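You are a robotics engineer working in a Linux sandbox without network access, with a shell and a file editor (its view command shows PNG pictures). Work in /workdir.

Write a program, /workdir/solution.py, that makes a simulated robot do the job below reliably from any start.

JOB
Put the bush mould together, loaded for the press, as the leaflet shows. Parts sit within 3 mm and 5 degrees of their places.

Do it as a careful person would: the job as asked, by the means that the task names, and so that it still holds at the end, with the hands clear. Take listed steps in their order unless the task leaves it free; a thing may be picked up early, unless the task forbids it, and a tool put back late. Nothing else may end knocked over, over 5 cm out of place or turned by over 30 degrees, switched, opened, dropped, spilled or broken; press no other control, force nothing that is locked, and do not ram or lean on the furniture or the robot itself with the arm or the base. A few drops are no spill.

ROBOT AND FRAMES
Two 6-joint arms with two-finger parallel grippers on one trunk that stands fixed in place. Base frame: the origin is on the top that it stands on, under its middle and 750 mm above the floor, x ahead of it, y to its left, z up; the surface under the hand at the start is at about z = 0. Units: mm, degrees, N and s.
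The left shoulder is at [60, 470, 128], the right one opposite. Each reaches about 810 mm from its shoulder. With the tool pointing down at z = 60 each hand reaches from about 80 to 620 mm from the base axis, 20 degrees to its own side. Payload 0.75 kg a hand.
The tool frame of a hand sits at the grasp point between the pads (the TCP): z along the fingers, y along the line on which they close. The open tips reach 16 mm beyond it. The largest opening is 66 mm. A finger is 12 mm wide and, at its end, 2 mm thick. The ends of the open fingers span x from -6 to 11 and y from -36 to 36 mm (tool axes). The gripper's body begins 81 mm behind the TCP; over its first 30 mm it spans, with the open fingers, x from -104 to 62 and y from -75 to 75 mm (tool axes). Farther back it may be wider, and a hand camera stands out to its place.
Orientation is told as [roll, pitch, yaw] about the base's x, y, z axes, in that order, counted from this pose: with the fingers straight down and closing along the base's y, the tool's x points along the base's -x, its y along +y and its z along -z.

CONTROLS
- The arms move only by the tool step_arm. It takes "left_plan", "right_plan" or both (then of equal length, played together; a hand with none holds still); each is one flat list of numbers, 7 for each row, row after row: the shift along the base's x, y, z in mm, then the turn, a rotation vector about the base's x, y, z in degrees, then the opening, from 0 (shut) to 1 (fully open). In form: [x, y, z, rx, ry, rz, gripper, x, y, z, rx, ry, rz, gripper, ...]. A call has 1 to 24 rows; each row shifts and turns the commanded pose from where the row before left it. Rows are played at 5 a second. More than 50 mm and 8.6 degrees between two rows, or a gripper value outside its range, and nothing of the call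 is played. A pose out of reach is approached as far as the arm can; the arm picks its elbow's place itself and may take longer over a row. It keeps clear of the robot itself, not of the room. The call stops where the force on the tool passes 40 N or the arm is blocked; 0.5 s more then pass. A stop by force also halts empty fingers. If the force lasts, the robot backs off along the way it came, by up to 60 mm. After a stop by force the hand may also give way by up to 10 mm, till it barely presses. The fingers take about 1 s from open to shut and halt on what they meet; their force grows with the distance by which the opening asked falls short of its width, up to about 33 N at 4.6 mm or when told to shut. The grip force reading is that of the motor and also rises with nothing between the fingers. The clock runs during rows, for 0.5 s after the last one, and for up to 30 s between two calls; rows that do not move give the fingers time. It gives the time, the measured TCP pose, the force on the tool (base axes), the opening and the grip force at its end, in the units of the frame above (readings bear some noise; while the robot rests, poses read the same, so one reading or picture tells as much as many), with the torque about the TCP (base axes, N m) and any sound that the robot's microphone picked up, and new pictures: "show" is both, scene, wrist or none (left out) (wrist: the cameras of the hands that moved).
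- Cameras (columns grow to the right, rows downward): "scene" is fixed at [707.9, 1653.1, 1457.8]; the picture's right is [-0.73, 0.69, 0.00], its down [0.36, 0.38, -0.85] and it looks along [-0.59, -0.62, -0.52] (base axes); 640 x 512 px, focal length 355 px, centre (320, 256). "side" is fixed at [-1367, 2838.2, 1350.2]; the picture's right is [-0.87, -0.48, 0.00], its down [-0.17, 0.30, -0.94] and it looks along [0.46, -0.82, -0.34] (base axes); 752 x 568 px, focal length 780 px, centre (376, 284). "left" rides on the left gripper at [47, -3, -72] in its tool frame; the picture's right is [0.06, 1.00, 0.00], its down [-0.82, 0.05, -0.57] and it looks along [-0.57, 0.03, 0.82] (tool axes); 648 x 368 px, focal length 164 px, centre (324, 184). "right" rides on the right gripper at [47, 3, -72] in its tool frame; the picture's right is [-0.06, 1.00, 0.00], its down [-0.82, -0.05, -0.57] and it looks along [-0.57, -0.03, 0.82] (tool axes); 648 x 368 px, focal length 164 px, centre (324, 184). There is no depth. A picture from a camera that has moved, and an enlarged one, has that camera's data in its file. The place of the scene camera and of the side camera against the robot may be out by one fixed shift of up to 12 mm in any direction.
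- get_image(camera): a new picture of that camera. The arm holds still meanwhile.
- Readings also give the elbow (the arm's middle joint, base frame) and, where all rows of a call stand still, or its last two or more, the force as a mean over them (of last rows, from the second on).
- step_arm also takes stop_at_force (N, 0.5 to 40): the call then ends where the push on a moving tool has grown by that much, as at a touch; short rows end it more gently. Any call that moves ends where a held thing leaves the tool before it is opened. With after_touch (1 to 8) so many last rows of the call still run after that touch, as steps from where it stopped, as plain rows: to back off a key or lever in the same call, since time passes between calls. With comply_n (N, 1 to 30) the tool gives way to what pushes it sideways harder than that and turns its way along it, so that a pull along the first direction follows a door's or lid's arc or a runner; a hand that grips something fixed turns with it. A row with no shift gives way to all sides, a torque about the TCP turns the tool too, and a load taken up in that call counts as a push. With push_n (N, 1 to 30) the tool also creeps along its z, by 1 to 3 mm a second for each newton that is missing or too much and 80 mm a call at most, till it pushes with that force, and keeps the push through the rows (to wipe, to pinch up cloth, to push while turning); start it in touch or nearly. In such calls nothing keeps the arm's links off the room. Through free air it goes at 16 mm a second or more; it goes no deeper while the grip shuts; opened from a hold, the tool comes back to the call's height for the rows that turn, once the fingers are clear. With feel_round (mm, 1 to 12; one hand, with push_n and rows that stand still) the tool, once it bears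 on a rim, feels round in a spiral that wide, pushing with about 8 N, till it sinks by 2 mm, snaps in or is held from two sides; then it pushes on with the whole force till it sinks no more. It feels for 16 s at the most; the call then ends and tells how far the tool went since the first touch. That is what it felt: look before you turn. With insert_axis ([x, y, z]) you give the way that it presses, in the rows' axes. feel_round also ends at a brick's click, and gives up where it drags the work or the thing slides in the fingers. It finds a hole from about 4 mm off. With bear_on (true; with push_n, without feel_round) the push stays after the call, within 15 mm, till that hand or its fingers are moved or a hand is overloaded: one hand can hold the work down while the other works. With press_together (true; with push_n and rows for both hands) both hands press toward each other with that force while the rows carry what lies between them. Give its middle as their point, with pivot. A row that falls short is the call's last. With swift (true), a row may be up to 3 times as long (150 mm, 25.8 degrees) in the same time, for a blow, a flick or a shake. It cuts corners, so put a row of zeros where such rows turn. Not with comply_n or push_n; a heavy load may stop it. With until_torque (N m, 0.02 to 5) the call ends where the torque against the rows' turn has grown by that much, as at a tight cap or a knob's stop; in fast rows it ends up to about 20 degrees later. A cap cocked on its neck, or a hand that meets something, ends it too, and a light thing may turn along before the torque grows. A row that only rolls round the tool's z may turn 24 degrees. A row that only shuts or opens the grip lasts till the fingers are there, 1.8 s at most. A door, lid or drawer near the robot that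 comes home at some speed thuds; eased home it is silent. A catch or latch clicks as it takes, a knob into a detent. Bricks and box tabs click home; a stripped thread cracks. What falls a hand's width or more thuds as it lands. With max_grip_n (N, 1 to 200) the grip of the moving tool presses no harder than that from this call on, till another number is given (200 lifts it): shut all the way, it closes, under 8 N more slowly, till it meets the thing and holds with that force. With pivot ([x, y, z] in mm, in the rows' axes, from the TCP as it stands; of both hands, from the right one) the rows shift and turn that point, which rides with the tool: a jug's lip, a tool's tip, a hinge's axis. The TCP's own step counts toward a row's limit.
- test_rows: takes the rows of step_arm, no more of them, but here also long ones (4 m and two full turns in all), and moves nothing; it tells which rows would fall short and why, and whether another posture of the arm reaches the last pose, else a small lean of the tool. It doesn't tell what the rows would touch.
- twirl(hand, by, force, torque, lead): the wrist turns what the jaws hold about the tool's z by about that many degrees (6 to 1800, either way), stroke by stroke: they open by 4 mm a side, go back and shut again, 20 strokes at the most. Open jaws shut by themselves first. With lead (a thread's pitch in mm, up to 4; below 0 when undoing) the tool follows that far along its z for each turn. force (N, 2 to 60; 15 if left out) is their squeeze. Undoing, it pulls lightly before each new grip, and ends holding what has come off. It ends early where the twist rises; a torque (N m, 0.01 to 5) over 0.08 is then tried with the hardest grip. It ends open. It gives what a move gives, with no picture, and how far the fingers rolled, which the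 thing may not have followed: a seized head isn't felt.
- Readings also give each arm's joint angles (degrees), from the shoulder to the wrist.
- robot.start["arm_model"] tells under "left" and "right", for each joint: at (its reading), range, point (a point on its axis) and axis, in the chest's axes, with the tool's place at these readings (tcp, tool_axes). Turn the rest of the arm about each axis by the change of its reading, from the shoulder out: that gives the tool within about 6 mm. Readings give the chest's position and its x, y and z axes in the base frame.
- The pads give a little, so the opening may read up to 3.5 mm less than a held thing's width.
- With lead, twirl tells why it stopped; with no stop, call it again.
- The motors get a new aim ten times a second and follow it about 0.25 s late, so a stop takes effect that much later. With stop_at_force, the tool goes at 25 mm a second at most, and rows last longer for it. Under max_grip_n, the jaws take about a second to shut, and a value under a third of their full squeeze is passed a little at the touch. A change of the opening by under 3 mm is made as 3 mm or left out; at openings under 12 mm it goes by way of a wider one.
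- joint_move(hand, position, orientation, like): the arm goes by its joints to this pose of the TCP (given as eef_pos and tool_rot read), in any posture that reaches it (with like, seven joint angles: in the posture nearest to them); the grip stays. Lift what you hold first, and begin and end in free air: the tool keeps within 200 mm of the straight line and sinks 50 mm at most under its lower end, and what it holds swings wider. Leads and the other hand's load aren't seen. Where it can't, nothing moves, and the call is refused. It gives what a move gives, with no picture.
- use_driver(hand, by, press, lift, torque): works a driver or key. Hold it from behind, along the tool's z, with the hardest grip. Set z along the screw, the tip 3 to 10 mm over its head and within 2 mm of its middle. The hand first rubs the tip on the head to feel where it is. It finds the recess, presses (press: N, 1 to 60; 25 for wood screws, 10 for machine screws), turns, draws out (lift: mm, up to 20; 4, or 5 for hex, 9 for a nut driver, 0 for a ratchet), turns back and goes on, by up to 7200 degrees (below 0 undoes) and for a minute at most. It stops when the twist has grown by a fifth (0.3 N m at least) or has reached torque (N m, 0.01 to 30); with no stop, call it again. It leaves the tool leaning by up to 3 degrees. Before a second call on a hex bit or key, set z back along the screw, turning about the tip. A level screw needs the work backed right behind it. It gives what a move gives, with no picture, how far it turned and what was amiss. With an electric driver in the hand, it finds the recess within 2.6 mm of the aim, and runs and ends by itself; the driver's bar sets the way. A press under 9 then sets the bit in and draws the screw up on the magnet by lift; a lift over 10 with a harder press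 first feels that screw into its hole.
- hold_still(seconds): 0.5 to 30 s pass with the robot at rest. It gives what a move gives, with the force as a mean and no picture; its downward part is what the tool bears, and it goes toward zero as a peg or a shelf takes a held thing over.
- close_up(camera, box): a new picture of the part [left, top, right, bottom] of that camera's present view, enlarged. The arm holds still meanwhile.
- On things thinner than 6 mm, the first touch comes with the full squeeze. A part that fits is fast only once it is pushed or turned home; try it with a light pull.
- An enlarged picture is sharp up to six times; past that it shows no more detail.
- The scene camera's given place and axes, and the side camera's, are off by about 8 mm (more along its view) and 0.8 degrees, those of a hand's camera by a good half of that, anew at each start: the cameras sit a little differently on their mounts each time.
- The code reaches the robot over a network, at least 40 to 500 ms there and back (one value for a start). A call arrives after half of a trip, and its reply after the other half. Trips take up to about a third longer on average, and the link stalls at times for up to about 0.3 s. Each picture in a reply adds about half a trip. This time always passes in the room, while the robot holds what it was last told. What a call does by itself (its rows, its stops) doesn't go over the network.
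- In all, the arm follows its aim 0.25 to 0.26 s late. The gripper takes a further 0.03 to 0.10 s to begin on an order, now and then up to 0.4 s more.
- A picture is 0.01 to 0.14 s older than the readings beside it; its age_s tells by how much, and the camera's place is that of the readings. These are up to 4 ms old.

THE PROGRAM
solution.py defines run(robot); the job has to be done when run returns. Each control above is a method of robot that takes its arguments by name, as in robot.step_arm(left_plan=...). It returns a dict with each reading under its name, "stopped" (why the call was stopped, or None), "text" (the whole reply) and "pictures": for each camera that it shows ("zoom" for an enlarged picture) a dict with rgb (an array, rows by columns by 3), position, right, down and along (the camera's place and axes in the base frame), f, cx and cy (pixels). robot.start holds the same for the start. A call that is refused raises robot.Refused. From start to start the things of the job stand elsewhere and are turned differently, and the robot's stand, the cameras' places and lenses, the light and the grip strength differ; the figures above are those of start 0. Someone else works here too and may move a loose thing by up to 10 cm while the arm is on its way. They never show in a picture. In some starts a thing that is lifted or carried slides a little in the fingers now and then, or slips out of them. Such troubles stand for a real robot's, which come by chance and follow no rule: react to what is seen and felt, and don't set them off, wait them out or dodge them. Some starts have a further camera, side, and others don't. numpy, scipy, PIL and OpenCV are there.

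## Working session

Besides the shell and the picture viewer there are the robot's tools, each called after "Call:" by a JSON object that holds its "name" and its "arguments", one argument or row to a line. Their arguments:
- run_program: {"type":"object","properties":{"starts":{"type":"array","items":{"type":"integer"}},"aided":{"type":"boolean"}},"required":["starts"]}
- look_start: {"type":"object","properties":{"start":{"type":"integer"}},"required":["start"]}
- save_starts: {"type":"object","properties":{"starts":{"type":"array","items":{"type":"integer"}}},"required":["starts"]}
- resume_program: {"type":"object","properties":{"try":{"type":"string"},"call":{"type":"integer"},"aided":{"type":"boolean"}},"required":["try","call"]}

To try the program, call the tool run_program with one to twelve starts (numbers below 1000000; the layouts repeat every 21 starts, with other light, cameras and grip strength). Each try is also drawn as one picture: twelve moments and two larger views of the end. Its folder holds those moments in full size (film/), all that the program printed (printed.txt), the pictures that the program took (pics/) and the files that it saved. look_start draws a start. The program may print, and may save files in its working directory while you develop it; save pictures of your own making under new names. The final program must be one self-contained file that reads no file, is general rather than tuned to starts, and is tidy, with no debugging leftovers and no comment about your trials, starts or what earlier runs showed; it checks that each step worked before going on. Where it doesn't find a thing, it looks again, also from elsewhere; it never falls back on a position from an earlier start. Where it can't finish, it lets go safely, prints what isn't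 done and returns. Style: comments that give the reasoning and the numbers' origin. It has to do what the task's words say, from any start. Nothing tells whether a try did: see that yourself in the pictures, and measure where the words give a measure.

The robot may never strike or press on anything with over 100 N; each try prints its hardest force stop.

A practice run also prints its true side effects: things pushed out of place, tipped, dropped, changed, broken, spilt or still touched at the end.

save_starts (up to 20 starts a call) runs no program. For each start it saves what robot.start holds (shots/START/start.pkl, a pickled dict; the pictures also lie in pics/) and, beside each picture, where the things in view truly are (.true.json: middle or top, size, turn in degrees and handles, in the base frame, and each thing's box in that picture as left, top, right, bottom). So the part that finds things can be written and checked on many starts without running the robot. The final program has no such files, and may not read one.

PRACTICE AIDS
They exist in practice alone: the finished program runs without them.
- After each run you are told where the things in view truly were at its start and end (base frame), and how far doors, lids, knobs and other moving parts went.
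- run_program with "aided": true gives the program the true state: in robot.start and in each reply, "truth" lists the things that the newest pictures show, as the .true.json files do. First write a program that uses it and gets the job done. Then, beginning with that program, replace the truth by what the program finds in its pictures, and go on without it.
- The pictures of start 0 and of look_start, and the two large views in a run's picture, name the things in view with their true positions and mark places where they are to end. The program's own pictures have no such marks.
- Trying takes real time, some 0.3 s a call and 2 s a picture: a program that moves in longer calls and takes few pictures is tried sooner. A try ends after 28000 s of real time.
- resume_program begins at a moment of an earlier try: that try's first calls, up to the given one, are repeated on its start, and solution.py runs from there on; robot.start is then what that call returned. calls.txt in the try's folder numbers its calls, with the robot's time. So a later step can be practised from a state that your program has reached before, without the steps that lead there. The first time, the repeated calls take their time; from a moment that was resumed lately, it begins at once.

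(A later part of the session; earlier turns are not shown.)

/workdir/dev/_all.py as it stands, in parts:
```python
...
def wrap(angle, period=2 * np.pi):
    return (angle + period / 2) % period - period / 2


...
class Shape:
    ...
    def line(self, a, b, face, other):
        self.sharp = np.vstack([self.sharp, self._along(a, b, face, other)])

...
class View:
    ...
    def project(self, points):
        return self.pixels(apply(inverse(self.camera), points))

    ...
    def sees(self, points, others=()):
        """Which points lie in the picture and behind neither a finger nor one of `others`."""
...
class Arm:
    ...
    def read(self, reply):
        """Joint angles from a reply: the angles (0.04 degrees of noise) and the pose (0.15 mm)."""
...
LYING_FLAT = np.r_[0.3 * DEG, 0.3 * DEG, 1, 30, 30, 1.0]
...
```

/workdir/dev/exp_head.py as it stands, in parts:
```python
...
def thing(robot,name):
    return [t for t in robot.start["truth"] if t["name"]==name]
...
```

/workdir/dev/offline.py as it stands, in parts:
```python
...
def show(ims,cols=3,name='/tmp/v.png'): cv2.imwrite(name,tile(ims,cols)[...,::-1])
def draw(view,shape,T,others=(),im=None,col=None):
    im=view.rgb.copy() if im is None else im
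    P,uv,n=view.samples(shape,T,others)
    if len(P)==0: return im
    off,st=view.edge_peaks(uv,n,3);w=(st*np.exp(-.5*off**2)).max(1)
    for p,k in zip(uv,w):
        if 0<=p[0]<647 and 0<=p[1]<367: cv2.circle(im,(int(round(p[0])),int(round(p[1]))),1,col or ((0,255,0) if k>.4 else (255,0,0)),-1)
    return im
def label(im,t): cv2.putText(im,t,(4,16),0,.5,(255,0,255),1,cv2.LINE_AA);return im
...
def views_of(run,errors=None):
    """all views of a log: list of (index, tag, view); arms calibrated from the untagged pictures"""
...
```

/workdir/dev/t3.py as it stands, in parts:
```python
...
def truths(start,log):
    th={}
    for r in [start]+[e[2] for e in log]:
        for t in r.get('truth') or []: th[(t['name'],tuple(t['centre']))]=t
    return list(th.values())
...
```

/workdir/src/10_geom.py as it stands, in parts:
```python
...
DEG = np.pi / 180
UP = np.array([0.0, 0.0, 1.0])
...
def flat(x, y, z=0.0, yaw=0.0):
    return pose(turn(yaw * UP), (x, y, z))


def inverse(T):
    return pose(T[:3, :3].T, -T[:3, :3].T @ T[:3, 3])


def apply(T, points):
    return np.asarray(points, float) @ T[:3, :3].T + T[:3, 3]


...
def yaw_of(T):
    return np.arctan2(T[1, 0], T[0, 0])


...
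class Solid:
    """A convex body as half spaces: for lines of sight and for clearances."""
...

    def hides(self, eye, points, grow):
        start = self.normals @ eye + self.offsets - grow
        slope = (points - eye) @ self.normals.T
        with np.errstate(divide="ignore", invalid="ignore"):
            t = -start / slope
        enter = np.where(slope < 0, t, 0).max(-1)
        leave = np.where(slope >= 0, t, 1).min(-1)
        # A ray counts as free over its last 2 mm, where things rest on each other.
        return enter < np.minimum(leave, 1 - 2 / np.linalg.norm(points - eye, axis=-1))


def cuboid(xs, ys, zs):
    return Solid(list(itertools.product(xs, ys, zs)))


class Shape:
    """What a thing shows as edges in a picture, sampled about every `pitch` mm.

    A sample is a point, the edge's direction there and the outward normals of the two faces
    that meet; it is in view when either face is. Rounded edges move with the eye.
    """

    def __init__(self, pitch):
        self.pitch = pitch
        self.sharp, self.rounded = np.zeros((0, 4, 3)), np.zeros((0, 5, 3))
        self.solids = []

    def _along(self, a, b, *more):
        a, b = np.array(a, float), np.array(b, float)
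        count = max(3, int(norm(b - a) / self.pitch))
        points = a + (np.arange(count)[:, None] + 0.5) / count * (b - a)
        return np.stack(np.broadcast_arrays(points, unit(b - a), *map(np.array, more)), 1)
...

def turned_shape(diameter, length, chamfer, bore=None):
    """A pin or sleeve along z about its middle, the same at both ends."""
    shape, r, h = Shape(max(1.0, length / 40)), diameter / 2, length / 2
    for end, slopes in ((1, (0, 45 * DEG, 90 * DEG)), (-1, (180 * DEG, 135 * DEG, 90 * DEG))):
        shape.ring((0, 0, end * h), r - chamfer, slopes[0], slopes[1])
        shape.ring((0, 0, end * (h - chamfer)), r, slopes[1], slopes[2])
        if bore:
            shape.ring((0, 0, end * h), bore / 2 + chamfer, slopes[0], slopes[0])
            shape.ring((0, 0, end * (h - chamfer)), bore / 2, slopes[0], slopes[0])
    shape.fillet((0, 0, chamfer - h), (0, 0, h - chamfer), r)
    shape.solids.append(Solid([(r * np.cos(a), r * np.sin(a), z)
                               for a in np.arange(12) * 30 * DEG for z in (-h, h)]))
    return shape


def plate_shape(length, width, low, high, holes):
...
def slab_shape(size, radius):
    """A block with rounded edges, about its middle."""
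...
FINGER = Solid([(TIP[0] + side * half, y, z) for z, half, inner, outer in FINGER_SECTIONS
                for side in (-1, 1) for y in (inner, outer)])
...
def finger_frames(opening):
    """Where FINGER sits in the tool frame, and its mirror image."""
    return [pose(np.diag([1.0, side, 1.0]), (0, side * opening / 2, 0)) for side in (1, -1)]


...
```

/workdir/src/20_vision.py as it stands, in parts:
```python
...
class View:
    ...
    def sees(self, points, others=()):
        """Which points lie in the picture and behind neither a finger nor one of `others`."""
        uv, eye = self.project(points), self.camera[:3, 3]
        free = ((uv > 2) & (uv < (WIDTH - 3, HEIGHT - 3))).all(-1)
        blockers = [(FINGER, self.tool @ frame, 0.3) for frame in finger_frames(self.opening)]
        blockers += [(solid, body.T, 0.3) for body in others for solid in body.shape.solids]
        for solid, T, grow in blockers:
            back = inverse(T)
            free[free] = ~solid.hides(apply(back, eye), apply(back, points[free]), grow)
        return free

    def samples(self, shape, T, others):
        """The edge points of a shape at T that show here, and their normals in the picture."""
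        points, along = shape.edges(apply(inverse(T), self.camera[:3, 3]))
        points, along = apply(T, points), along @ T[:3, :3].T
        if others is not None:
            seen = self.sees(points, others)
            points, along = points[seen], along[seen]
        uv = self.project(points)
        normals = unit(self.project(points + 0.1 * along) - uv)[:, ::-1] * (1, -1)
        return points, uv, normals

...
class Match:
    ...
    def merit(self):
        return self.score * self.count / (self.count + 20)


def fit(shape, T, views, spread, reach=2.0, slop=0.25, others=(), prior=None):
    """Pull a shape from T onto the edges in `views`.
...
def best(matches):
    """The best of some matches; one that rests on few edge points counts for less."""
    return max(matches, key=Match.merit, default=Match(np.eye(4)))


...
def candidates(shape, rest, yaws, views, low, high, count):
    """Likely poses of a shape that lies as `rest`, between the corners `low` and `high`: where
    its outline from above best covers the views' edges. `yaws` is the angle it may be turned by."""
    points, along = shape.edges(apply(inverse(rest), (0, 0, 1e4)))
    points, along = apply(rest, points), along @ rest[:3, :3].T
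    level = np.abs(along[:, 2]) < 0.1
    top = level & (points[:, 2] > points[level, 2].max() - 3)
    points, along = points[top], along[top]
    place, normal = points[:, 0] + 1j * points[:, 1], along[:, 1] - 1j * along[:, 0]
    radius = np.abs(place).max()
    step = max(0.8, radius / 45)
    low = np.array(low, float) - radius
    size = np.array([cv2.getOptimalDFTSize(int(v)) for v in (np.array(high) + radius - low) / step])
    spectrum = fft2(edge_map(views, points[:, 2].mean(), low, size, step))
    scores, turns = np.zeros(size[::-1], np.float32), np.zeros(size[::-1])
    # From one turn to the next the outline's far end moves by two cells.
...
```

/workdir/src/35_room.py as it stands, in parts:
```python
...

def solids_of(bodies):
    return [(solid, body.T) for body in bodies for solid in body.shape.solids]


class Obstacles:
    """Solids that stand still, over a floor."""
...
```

View /tmp/v.png

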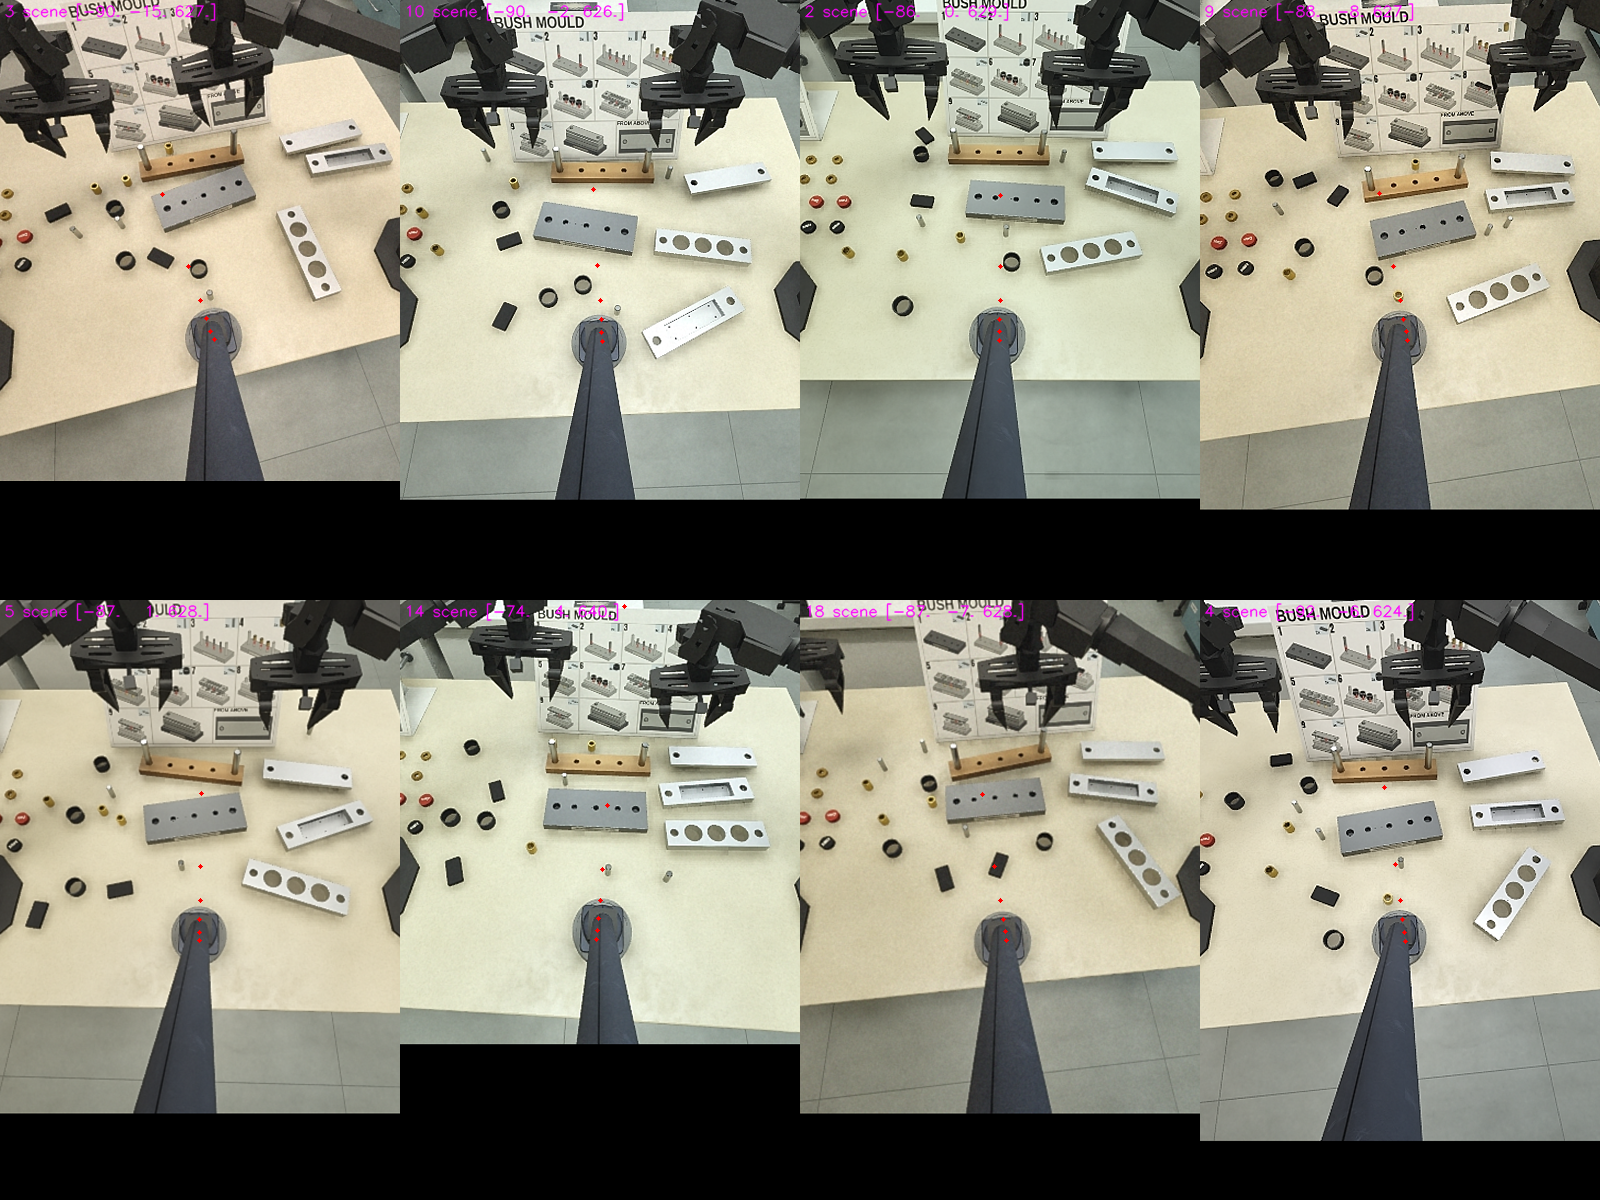

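```bash
cd /workdir && cat > dev/an19.py <<'EOF'
from offline import *
out=[]
for run in ('008_start0','008_start2','010_start5'):
    start,log,arms,B,V=views_of(run)
    for i,tag,v in V:
        if v.sees(np.array([(0,0,30.),(0,0,100)])).all() and abs(v.camera[1,3])>100:
            x,z=np.meshgrid(np.arange(-120,120,.6),np.arange(240,-20,-.6));G=np.dstack([x,0*x,z])
            im=cv2.remap(v.rgb,*np.moveaxis(v.project(G).astype(np.float32),2,0),cv2.INTER_CUBIC);im=(255*(im/255.)**.6).astype(np.uint8)
            for a in range(-100,101,50): cv2.line(im,(int((a+120)/.6),0),(int((a+120)/.6),500),(255,0,0),1)
            for a in range(0,240,50): cv2.line(im,(0,int((240-a)/.6)),(500,int((240-a)/.6)),(255,0,0),1)
            out.append(label(im,f'{run} {v.camera[:3,3].round()}'))
print(len(out));show(out[:8],4)
EOF
python3 dev/an19.py
```

```text
0Traceback (most recent call last):
  File "/workdir/dev/an19.py", line 12, in <module>
    print(len(out));show(out[:8],4)
                    ~~~~^^^^^^^^^^^
  File "/workdir/dev/offline.py", line 13, in show
    def show(ims,cols=3,name='/tmp/v.png'): cv2.imwrite(name,tile(ims,cols)[...,::-1])
                                                             ~~~~^^^^^^^^^^
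  File "/workdir/dev/offline.py", line 12, in tile
    return np.vstack([np.hstack(ims[i:i+cols]) for i in range(0,len(ims),cols)])
           ~~~~~~~~~^^^^^^^^^^^^^^^^^^^^^^^^^^^^^^^^^^^^^^^^^^^^^^^^^^^^^^^^^^^^
    return _nx.concatenate(arrs, 0, dtype=dtype, casting=casting)
           ~~~~~~~~~~~~~~~^^^^^^^^^^^^^^^^^^^^^^^^^^^^^^^^^^^^^^^
ValueError: need at least one array to concatenate
```

View /tmp/v.png

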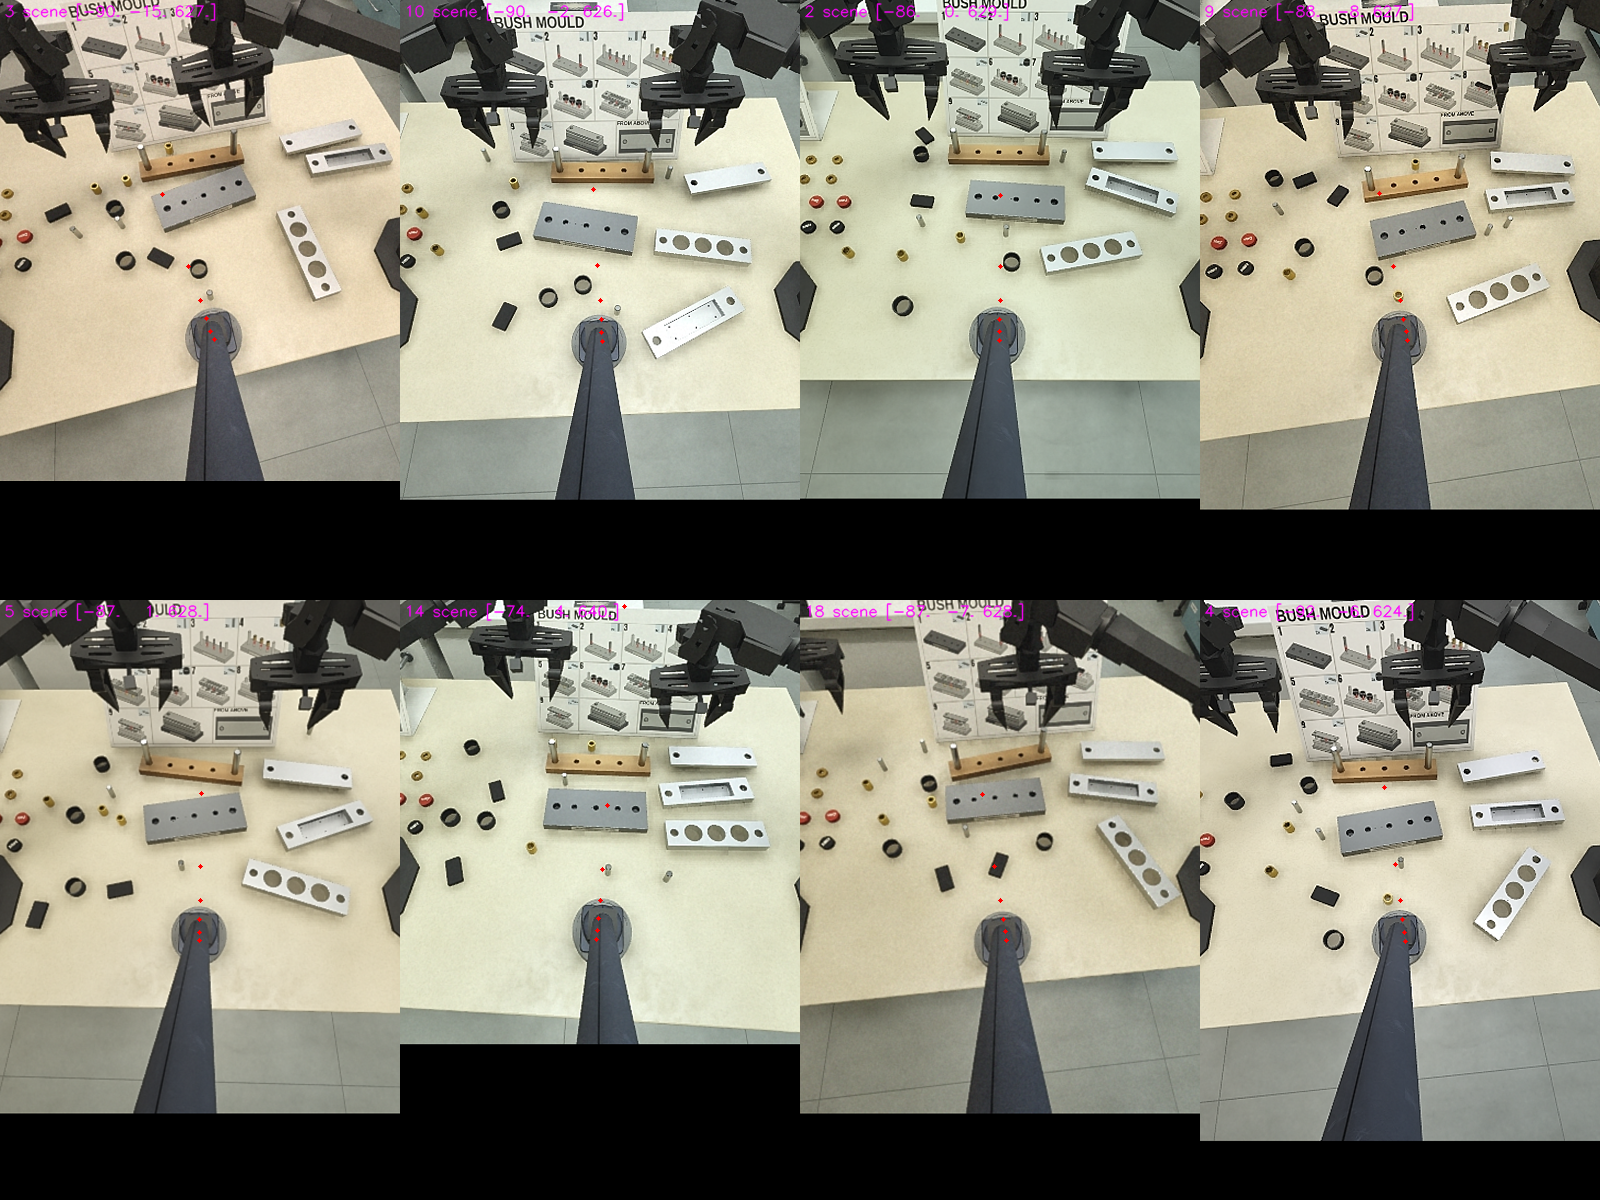

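```bash
cd /workdir && python3 - <<'EOF'
import re
p='src/10_geom.py';s=open(p).read()
s=s.replace('''def turned_shape(''','''class Assembly(Shape):
    """Bodies that move as one and hide each other's edges."""

    def __init__(self, members):
        super().__init__(0)
        self.members = members

    def corners(self):
        return np.vstack([apply(body.T, body.shape.corners()) for body in self.members])

    def edges(self, eye):
        found = []
        for body in self.members:
            points, along = body.shape.edges(apply(inverse(body.T), eye))
            points, along = apply(body.T, points), along @ body.T[:3, :3].T
            seen = in_sight(eye, points, solids_of(other for other in self.members if other is not body))
            found.append((points[seen], along[seen]))
        return (np.vstack(column) for column in zip(*found))


def turned_shape(''')
s=s.replace('''def cuboid(xs, ys, zs):
    return Solid(list(itertools.product(xs, ys, zs)))
''','''def cuboid(xs, ys, zs):
    return Solid(list(itertools.product(xs, ys, zs)))


def post(*sections):
    """The hull of level circles, each given as (x, z, radius)."""
    return Solid([(x + r * np.cos(a), r * np.sin(a), z) for x, z, r in sections for a in np.arange(12) * 30 * DEG])


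def solids_of(bodies):
    return [(solid, body.T) for body in bodies for solid in body.shape.solids]


def in_sight(eye, points, solids):
    seen = np.ones(len(points), bool)
    for solid, T in solids:
        back = inverse(T)
        seen[seen] = ~solid.hides(apply(back, eye), apply(back, points[seen]))
    return seen
''')
s=s.replace('''    def hides(self, eye, points, grow):
        start = self.normals @ eye + self.offsets - grow
''','''    def hides(self, eye, points):
        start = self.normals @ eye + self.offsets - 0.3
''')
s=s.replace('''    shape.solids.append(Solid([(r * np.cos(a), r * np.sin(a), z)
                               for a in np.arange(12) * 30 * DEG for z in (-h, h)]))
''','''    shape.solids.append(post((0, -h, r), (0, h, r)))
''')
open(p,'w').write(s)

p='src/20_vision.py';s=open(p).read()
a=s.index('        blockers = [(FINGER');b=s.index('        return free\n')
s=s[:a]+'''        fingers = [(FINGER, self.tool @ frame) for frame in finger_frames(self.opening)]
        free[free] = in_sight(self.camera[:3, 3], points[free], fingers + solids_of(others))
'''+s[b:]
s=s.replace('''        uv, eye = self.project(points), self.camera[:3, 3]
        free =''','''        uv = self.project(points)
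        free =''')
s=s.replace('''    top = level & (points[:, 2] > points[level, 2].max() - 3)
''','''    top = level & (np.abs(points[:, 2] - np.percentile(points[level, 2], 70, method="nearest")) < 3)
''')
open(p,'w').write(s)

p='src/35_room.py';s=open(p).read()
s=s.replace('''def solids_of(bodies):
    return [(solid, body.T) for body in bodies for solid in body.shape.solids]


''','')
open(p,'w').write(s)
EOF
cat > src/15_parts.py <<'EOF'
# ---------------------------------------------------------------- the kit
# Sizes are those of the kit's parts, measured in enlarged pictures to about 0.2 mm.

class Kind:
    """A sort of thing. Its frame is at its middle, z up as it sits in the mould.

    `bite` is how far down from its top the fingertips take it.
    """

    def __init__(self, name, shape, colour=None, bite=0.0, is_round=False):
        self.name, self.shape, self.colour, self.bite, self.is_round = name, shape, colour, bite, is_round
        self.length, self.width, self.height = np.ptp(shape.corners(), axis=0)
        self.rest = flat(0, 0, -shape.corners()[:, 2].min())


class Body:
    def __init__(self, kind, T):
        self.kind, self.shape, self.T = kind, kind.shape, T


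GUIDE_X, CORE_X, CHARGE_X = (86, -86), (47, 0, -47), (27, -27)
HOLE_DEPTH, POT_DEPTH, POT = 14.0, 14.0, (119.5, 37.2)


def holes(xs, diameter):
    return [(x, diameter) for x in xs]


def pot_plate_shape():
    shape = plate_shape(204, 56, -10, 10, holes(GUIDE_X, 17.4))
    rim = np.array([(1, 1, 1), (1, -1, 1), (-1, -1, 1), (-1, 1, 1)]) * (POT[0] / 2, POT[1] / 2, 10)
    for i in range(4):
        shape.line(rim[i - 1], rim[i], UP, UP)
    return shape


def plunger_plate_shape():
    shape = plate_shape(204, 56, 1, 11, holes(GUIDE_X, 17.4))
    shape.solids.append(cuboid((-59, 59), (-18, 18), (-11, 1)))
    return shape


def leaflet_shape():
    """An A3 sheet that leans back by 27 degrees on a prop; x points away from the reader."""
    shape, front = Shape(4.0), (-0.89, 0, 0.45)
    shape.line((0, -210, 1), (0, 210, 1), front, front)
    for y in (-210, 210):
        shape.line((0, y, 1), (135, y, 265), front, front)
    shape.solids.append(Solid([(x, y, z) for x, z in ((0, 0), (135, 265), (193, 0)) for y in (-210, 210)]))
    return shape


BASE = Kind("mould base", plate_shape(220, 90, -12, 12, holes(GUIDE_X, 16.9) + holes(CORE_X, 12.9)))
GUIDE_PIN = Kind("guide pin", turned_shape(16, 87, 2.5), None, 20, True)
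CORE_PIN = Kind("core pin", turned_shape(12, 40.5, 1.5), None, 16, True)
TUBE = Kind("inner tube", turned_shape(19, 24, 0.65, 12.6), "brass", 14, True)
SHELL = Kind("outer shell", turned_shape(36, 24, 0.85, 30.3), "black", 9, True)
CAVITY_PLATE = Kind("cavity plate", plate_shape(204, 56, -12, 12, holes(GUIDE_X, 17.4) + holes(CORE_X, 37.4)), None, 18)
POT_PLATE = Kind("pot plate", pot_plate_shape(), None, 16)
PLUNGER_PLATE = Kind("plunger plate", plunger_plate_shape(), None, 14)
CHARGE = Kind("rubber charge", slab_shape((52, 29, 12), 3), "black", 7)
LEAFLET = Kind("leaflet", leaflet_shape())
BLOCK = Kind("pin block", plate_shape(250, 48, -10, 10, []))
BLOCK_PLACES = [flat(x, 0, 10 - HOLE_DEPTH + GUIDE_PIN.height / 2) for x in (104, -104)]
EOF
cat > dev/t4.py <<'EOF'
from offline import *
from t3 import truths
for run in sys.argv[1:]:
    start,log,arms,B,V=views_of(run);tr=truths(start,log)
    vs=[v for i,tag,v in V if tag=='survey'];t0=time.time()
    C=candidates(LEAFLET.shape,flat(0,0,0,-30*DEG),60*DEG,vs,(300,-400),(750,800),12);t1=time.time()
    print(run,[(t['centre'],t['yaw']) for t in tr if 'leaf' in t['name']],t1-t0)
    for T in C:
        m=best(fit(LEAFLET.shape,T@flat(0,d),vs,LYING_FLAT,8,1.5) for d in (-24,0,24))
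        print('   ',T[:2,3].round(),round(yaw_of(T)/DEG),'->',m.T[:2,3].round(),round(yaw_of(m.T)/DEG),round(m.merit(),2),m.count)
    print(time.time()-t1)
EOF
python3 dev/t4.py 008_start0 008_start2 010_start5 010_start7 010_start12
```

```text
008_start0 [] 0.18592357635498047
    [508. -39.] 1 -> [514. -51.] -1 0.67 357
    [ 365. -169.] -2 -> [ 368. -164.] -3 0.41 596
    [ 369. -109.] -2 -> [372. -88.] -4 0.46 582
    [ 365. -141.] -2 -> [ 368. -138.] -3 0.43 606
    [374. -26.] -5 -> [375. -26.] -4 0.49 597
    [ 365. -252.] 13 -> [ 367. -256.] 15 0.26 452
    [379.  67.] -5 -> [379.  63.] -3 0.37 564
    [ 494. -164.] -5 -> [ 505. -134.] -3 0.47 339
    [503. 672.] -2 -> [500. 652.] -1 0.7 103
    [508.  85.] -5 -> [513. 119.] -3 0.42 278
    [499. 631.] -5 -> [507. 671.] -3 0.54 105
    [536. 691.] -10 -> [530. 668.] -10 0.39 136
1.434788703918457
008_start2 [] 0.11640739440917969
    [ 499. -164.] -2 -> [ 511. -163.] -3 0.49 299
    [ 499. -197.] -2 -> [ 509. -180.] 0 0.58 301
    [402.  39.] -2 -> [413.  63.] -2 0.3 545
    [513. -67.] 1 -> [511. -68.] 0 0.75 376
    [ 494. -275.] -2 -> [ 505. -249.] -5 0.47 283
    [ 416. -160.] 1 -> [ 419. -185.] 2 0.41 449
    [ 416. -100.] 1 -> [417. -77.] 1 0.47 514
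    [ 416. -127.] 1 -> [ 418. -105.] 1 0.41 489
    [ 416. -187.] 1 -> [ 420. -189.] 2 0.4 449
    [ 342. -137.] -5 -> [ 342. -136.] -4 0.37 415
    [402. -44.] -2 -> [408. -69.] -3 0.33 515
    [ 328. -192.] -15 -> [ 336. -164.] -15 0.26 437
1.4387805461883545
010_start5 [] 0.1923818588256836
    [351. -72.] -7 -> [357. -53.] -7 0.47 480
    [ 346. -109.] -7 -> [353. -86.] -7 0.44 472
    [476.  25.] 1 -> [478.  26.] 1 0.7 418
    [ 429. -146.] -10 -> [ 433. -148.] -11 0.23 406
    [443. -95.] -12 -> [448. -81.] -12 0.29 397
    [439. 723.] 1 -> [448. 725.] 0 0.79 153
    [434.  95.] -7 -> [430.  70.] -7 0.33 549
    [563. 830.] -20 -> [557. 805.] -19 0.37 133
    [439. 691.] 1 -> [448. 726.] 0 0.78 152
    [439. 658.] 1 -> [448. 689.] 0 0.65 168
    [439. 631.] 1 -> [448. 668.] 0 0.63 177
    [439. 603.] 1 -> [448. 641.] 0 0.58 189
1.281559944152832
010_start7 [] 0.1356964111328125
    [ 388. -113.] 3 -> [387. -92.] 4 0.51 514
    [499. -53.] 3 -> [503. -52.] 0 0.82 370
    [ 490. -169.] -7 -> [ 502. -146.] -3 0.45 309
    [ 494. -141.] -7 -> [ 505. -119.] -2 0.49 317
    [ 485. -220.] -7 -> [ 489. -248.] -8 0.38 284
    [374. -12.] 6 -> [372.   9.] 8 0.31 553
    [342. -86.] -5 -> [339. -87.] -4 0.35 424
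    [ 342. -132.] -2 -> [ 339. -132.] -2 0.36 406
    [499. 677.] -2 -> [504. 710.] 0 0.58 85
    [494. 585.] -2 -> [499. 614.] -2 0.43 112
    [494. 612.] -2 -> [501. 648.] -2 0.48 103
    [369.  44.] 6 -> [364.  64.] 9 0.35 458
1.254380464553833
010_start12 [([603.0, 26.0, 133.0], -92.0)] 0.11630368232727051
    [ 406. -123.] -5 -> [ 406. -139.] -6 0.41 502
    [411. -67.] -5 -> [410. -88.] -5 0.41 521
    [411. -30.] -2 -> [412. -57.] -5 0.42 572
    [ 346. -100.] 3 -> [347. -99.] 3 0.36 434
    [ 351. -146.] 3 -> [ 348. -121.] 4 0.36 437
    [411.  95.] 3 -> [414. 121.] 4 0.25 508
    [517.  30.] -2 -> [522.  37.] -2 0.64 303
    [ 471. -141.] -7 -> [ 467. -173.] -6 0.47 351
    [ 466. -192.] -7 -> [ 467. -174.] -6 0.46 353
    [490. -58.] -10 -> [485. -75.] -8 0.34 382
    [485. -81.] -10 -> [485. -76.] -8 0.34 385
    [337. 118.] 3 -> [339.  96.] 1 0.33 459
1.472987174987793
```

```bash
cd /workdir && cat > dev/t4b.py <<'EOF'
from offline import *
from t3 import truths
ims=[]
for run in sys.argv[1:]:
    start,log,arms,B,V=views_of(run);tr=truths(start,log);tb=[t for t in tr if t['name']=='mould base'][0]
    dy=wrap(yaw_of(B)-tb['yaw']*DEG,np.pi);toT=flat(*tb['centre'][:2])@flat(0,0,0,-dy)@flat(*-B[:2,3])
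    vs=[v for i,tag,v in V if tag=='survey']
    C=candidates(LEAFLET.shape,flat(0,0,0,-30*DEG),60*DEG,vs,(300,-400),(750,300),12)
    m=best(fit(LEAFLET.shape,T@flat(0,d),vs,LYING_FLAT,8,1.5) for T in C for d in (-24,0,24));print(apply(toT,m.T[:3,3]),m.T[:3,3])
    for i in (6,14): ims.append(draw(vs[i],LEAFLET.shape,m.T)[::-1,::-1])
show(ims,2)
EOF
python3 dev/t4b.py 010_start12 010_start7
```

```text
[519.81  37.43   0.47] [521.77  37.34   0.47]
[505.46 -48.21  -1.75] [503.3  -52.24  -1.75]
```

View /tmp/v.png

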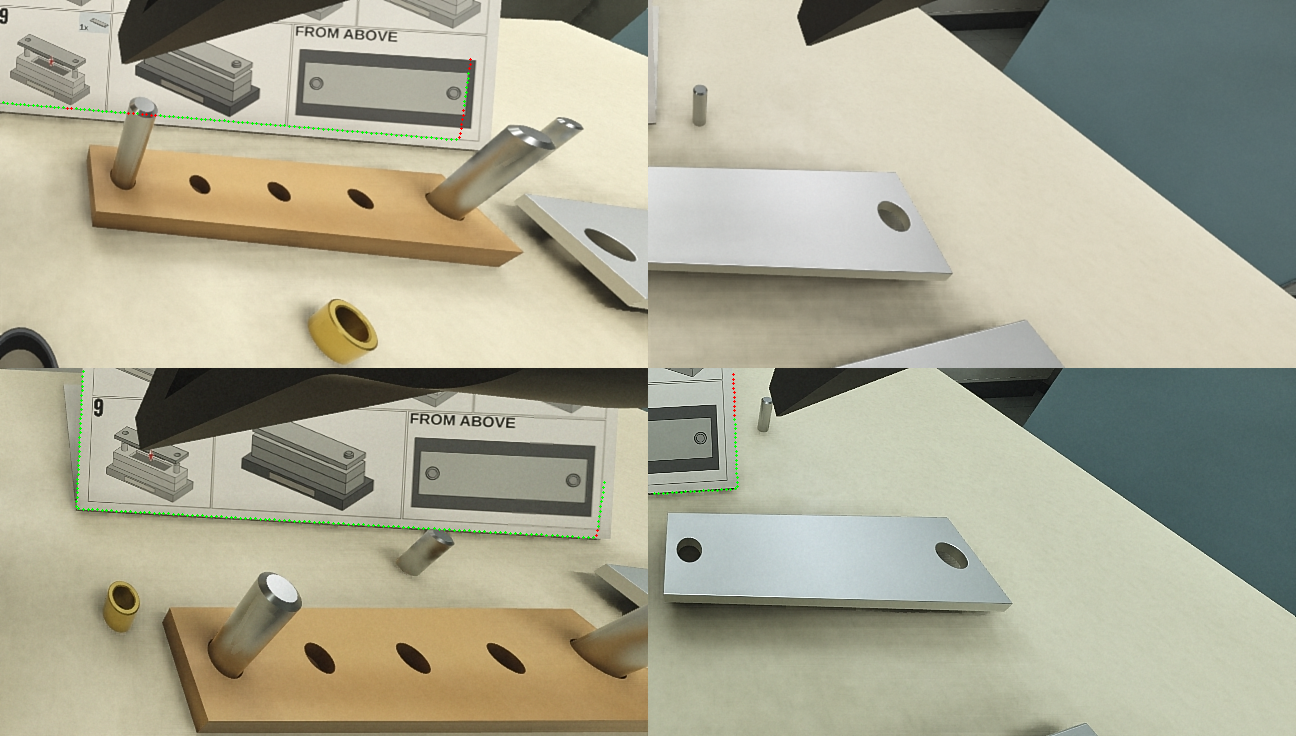

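```bash
cd /workdir && cat > dev/t4c.py <<'EOF'
from offline import *
def mk(lean,m):
    sh=Shape(4.0);up=np.array([np.sin(lean*DEG),0,np.cos(lean*DEG)]);front=(-.94,0,.34)
    for k in(0,m):
        a,b=k*up+(0,k-210,0),k*up+(0,210-k,0)
        sh.line(a,b,front,front);sh.line(a,a+250*up,front,front);sh.line(b,b+250*up,front,front)
    sh.solids=LEAFLET.shape.solids;return sh
for run in sys.argv[1:]:
    start,log,arms,B,V=views_of(run)
    vs=[v for i,tag,v in V if tag=='survey']
    C=candidates(LEAFLET.shape,flat(0,0,0,-30*DEG),60*DEG,vs,(300,-400),(750,300),12)
    T0=best(fit(LEAFLET.shape,T@flat(0,d),vs,LYING_FLAT,8,1.5) for T in C for d in (-24,0,24)).T
    for lean in(17,20,23,27):
        o=[]
        for mg in(7,8.5,10,11.5):
            m=best(fit(mk(lean,mg),T0@flat(e,d),vs,LYING_FLAT,4,1.) for d in (-12,0,12) for e in(0,-12));o.append((round(m.merit(),2),m.T[:2,3].round().tolist()))
        print(run,lean,o)
EOF
python3 dev/t4c.py 010_start12 010_start7 008_start0
```

```text
010_start12 17 [(0.7, [516.0, 28.0]), (0.69, [513.0, 27.0]), (0.69, [513.0, 27.0]), (0.53, [511.0, 27.0])]
010_start12 20 [(0.69, [516.0, 28.0]), (0.72, [513.0, 28.0]), (0.66, [512.0, 28.0]), (0.56, [511.0, 27.0])]
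010_start12 23 [(0.67, [515.0, 28.0]), (0.74, [513.0, 28.0]), (0.62, [512.0, 28.0]), (0.55, [511.0, 28.0])]
010_start12 27 [(0.68, [513.0, 36.0]), (0.77, [511.0, 28.0]), (0.58, [510.0, 28.0]), (0.53, [509.0, 28.0])]
010_start7 17 [(0.6, [505.0, -51.0]), (0.68, [504.0, -51.0]), (0.65, [504.0, -51.0]), (0.56, [503.0, -51.0])]
010_start7 20 [(0.62, [504.0, -51.0]), (0.7, [504.0, -51.0]), (0.66, [504.0, -51.0]), (0.52, [503.0, -51.0])]
010_start7 23 [(0.66, [504.0, -52.0]), (0.71, [504.0, -52.0]), (0.66, [503.0, -52.0]), (0.49, [503.0, -52.0])]
010_start7 27 [(0.7, [504.0, -52.0]), (0.72, [503.0, -52.0]), (0.66, [503.0, -52.0]), (0.49, [503.0, -52.0])]
008_start0 17 [(0.72, [505.0, -39.0]), (0.73, [506.0, -39.0]), (0.76, [505.0, -39.0]), (0.56, [504.0, -39.0])]
008_start0 20 [(0.72, [506.0, -40.0]), (0.77, [505.0, -39.0]), (0.73, [505.0, -40.0]), (0.58, [504.0, -39.0])]
008_start0 23 [(0.72, [505.0, -39.0]), (0.8, [504.0, -39.0]), (0.68, [504.0, -40.0]), (0.58, [503.0, -39.0])]
008_start0 27 [(0.72, [506.0, -40.0]), (0.82, [503.0, -40.0]), (0.63, [502.0, -40.0]), (0.54, [514.0, -41.0])]
```

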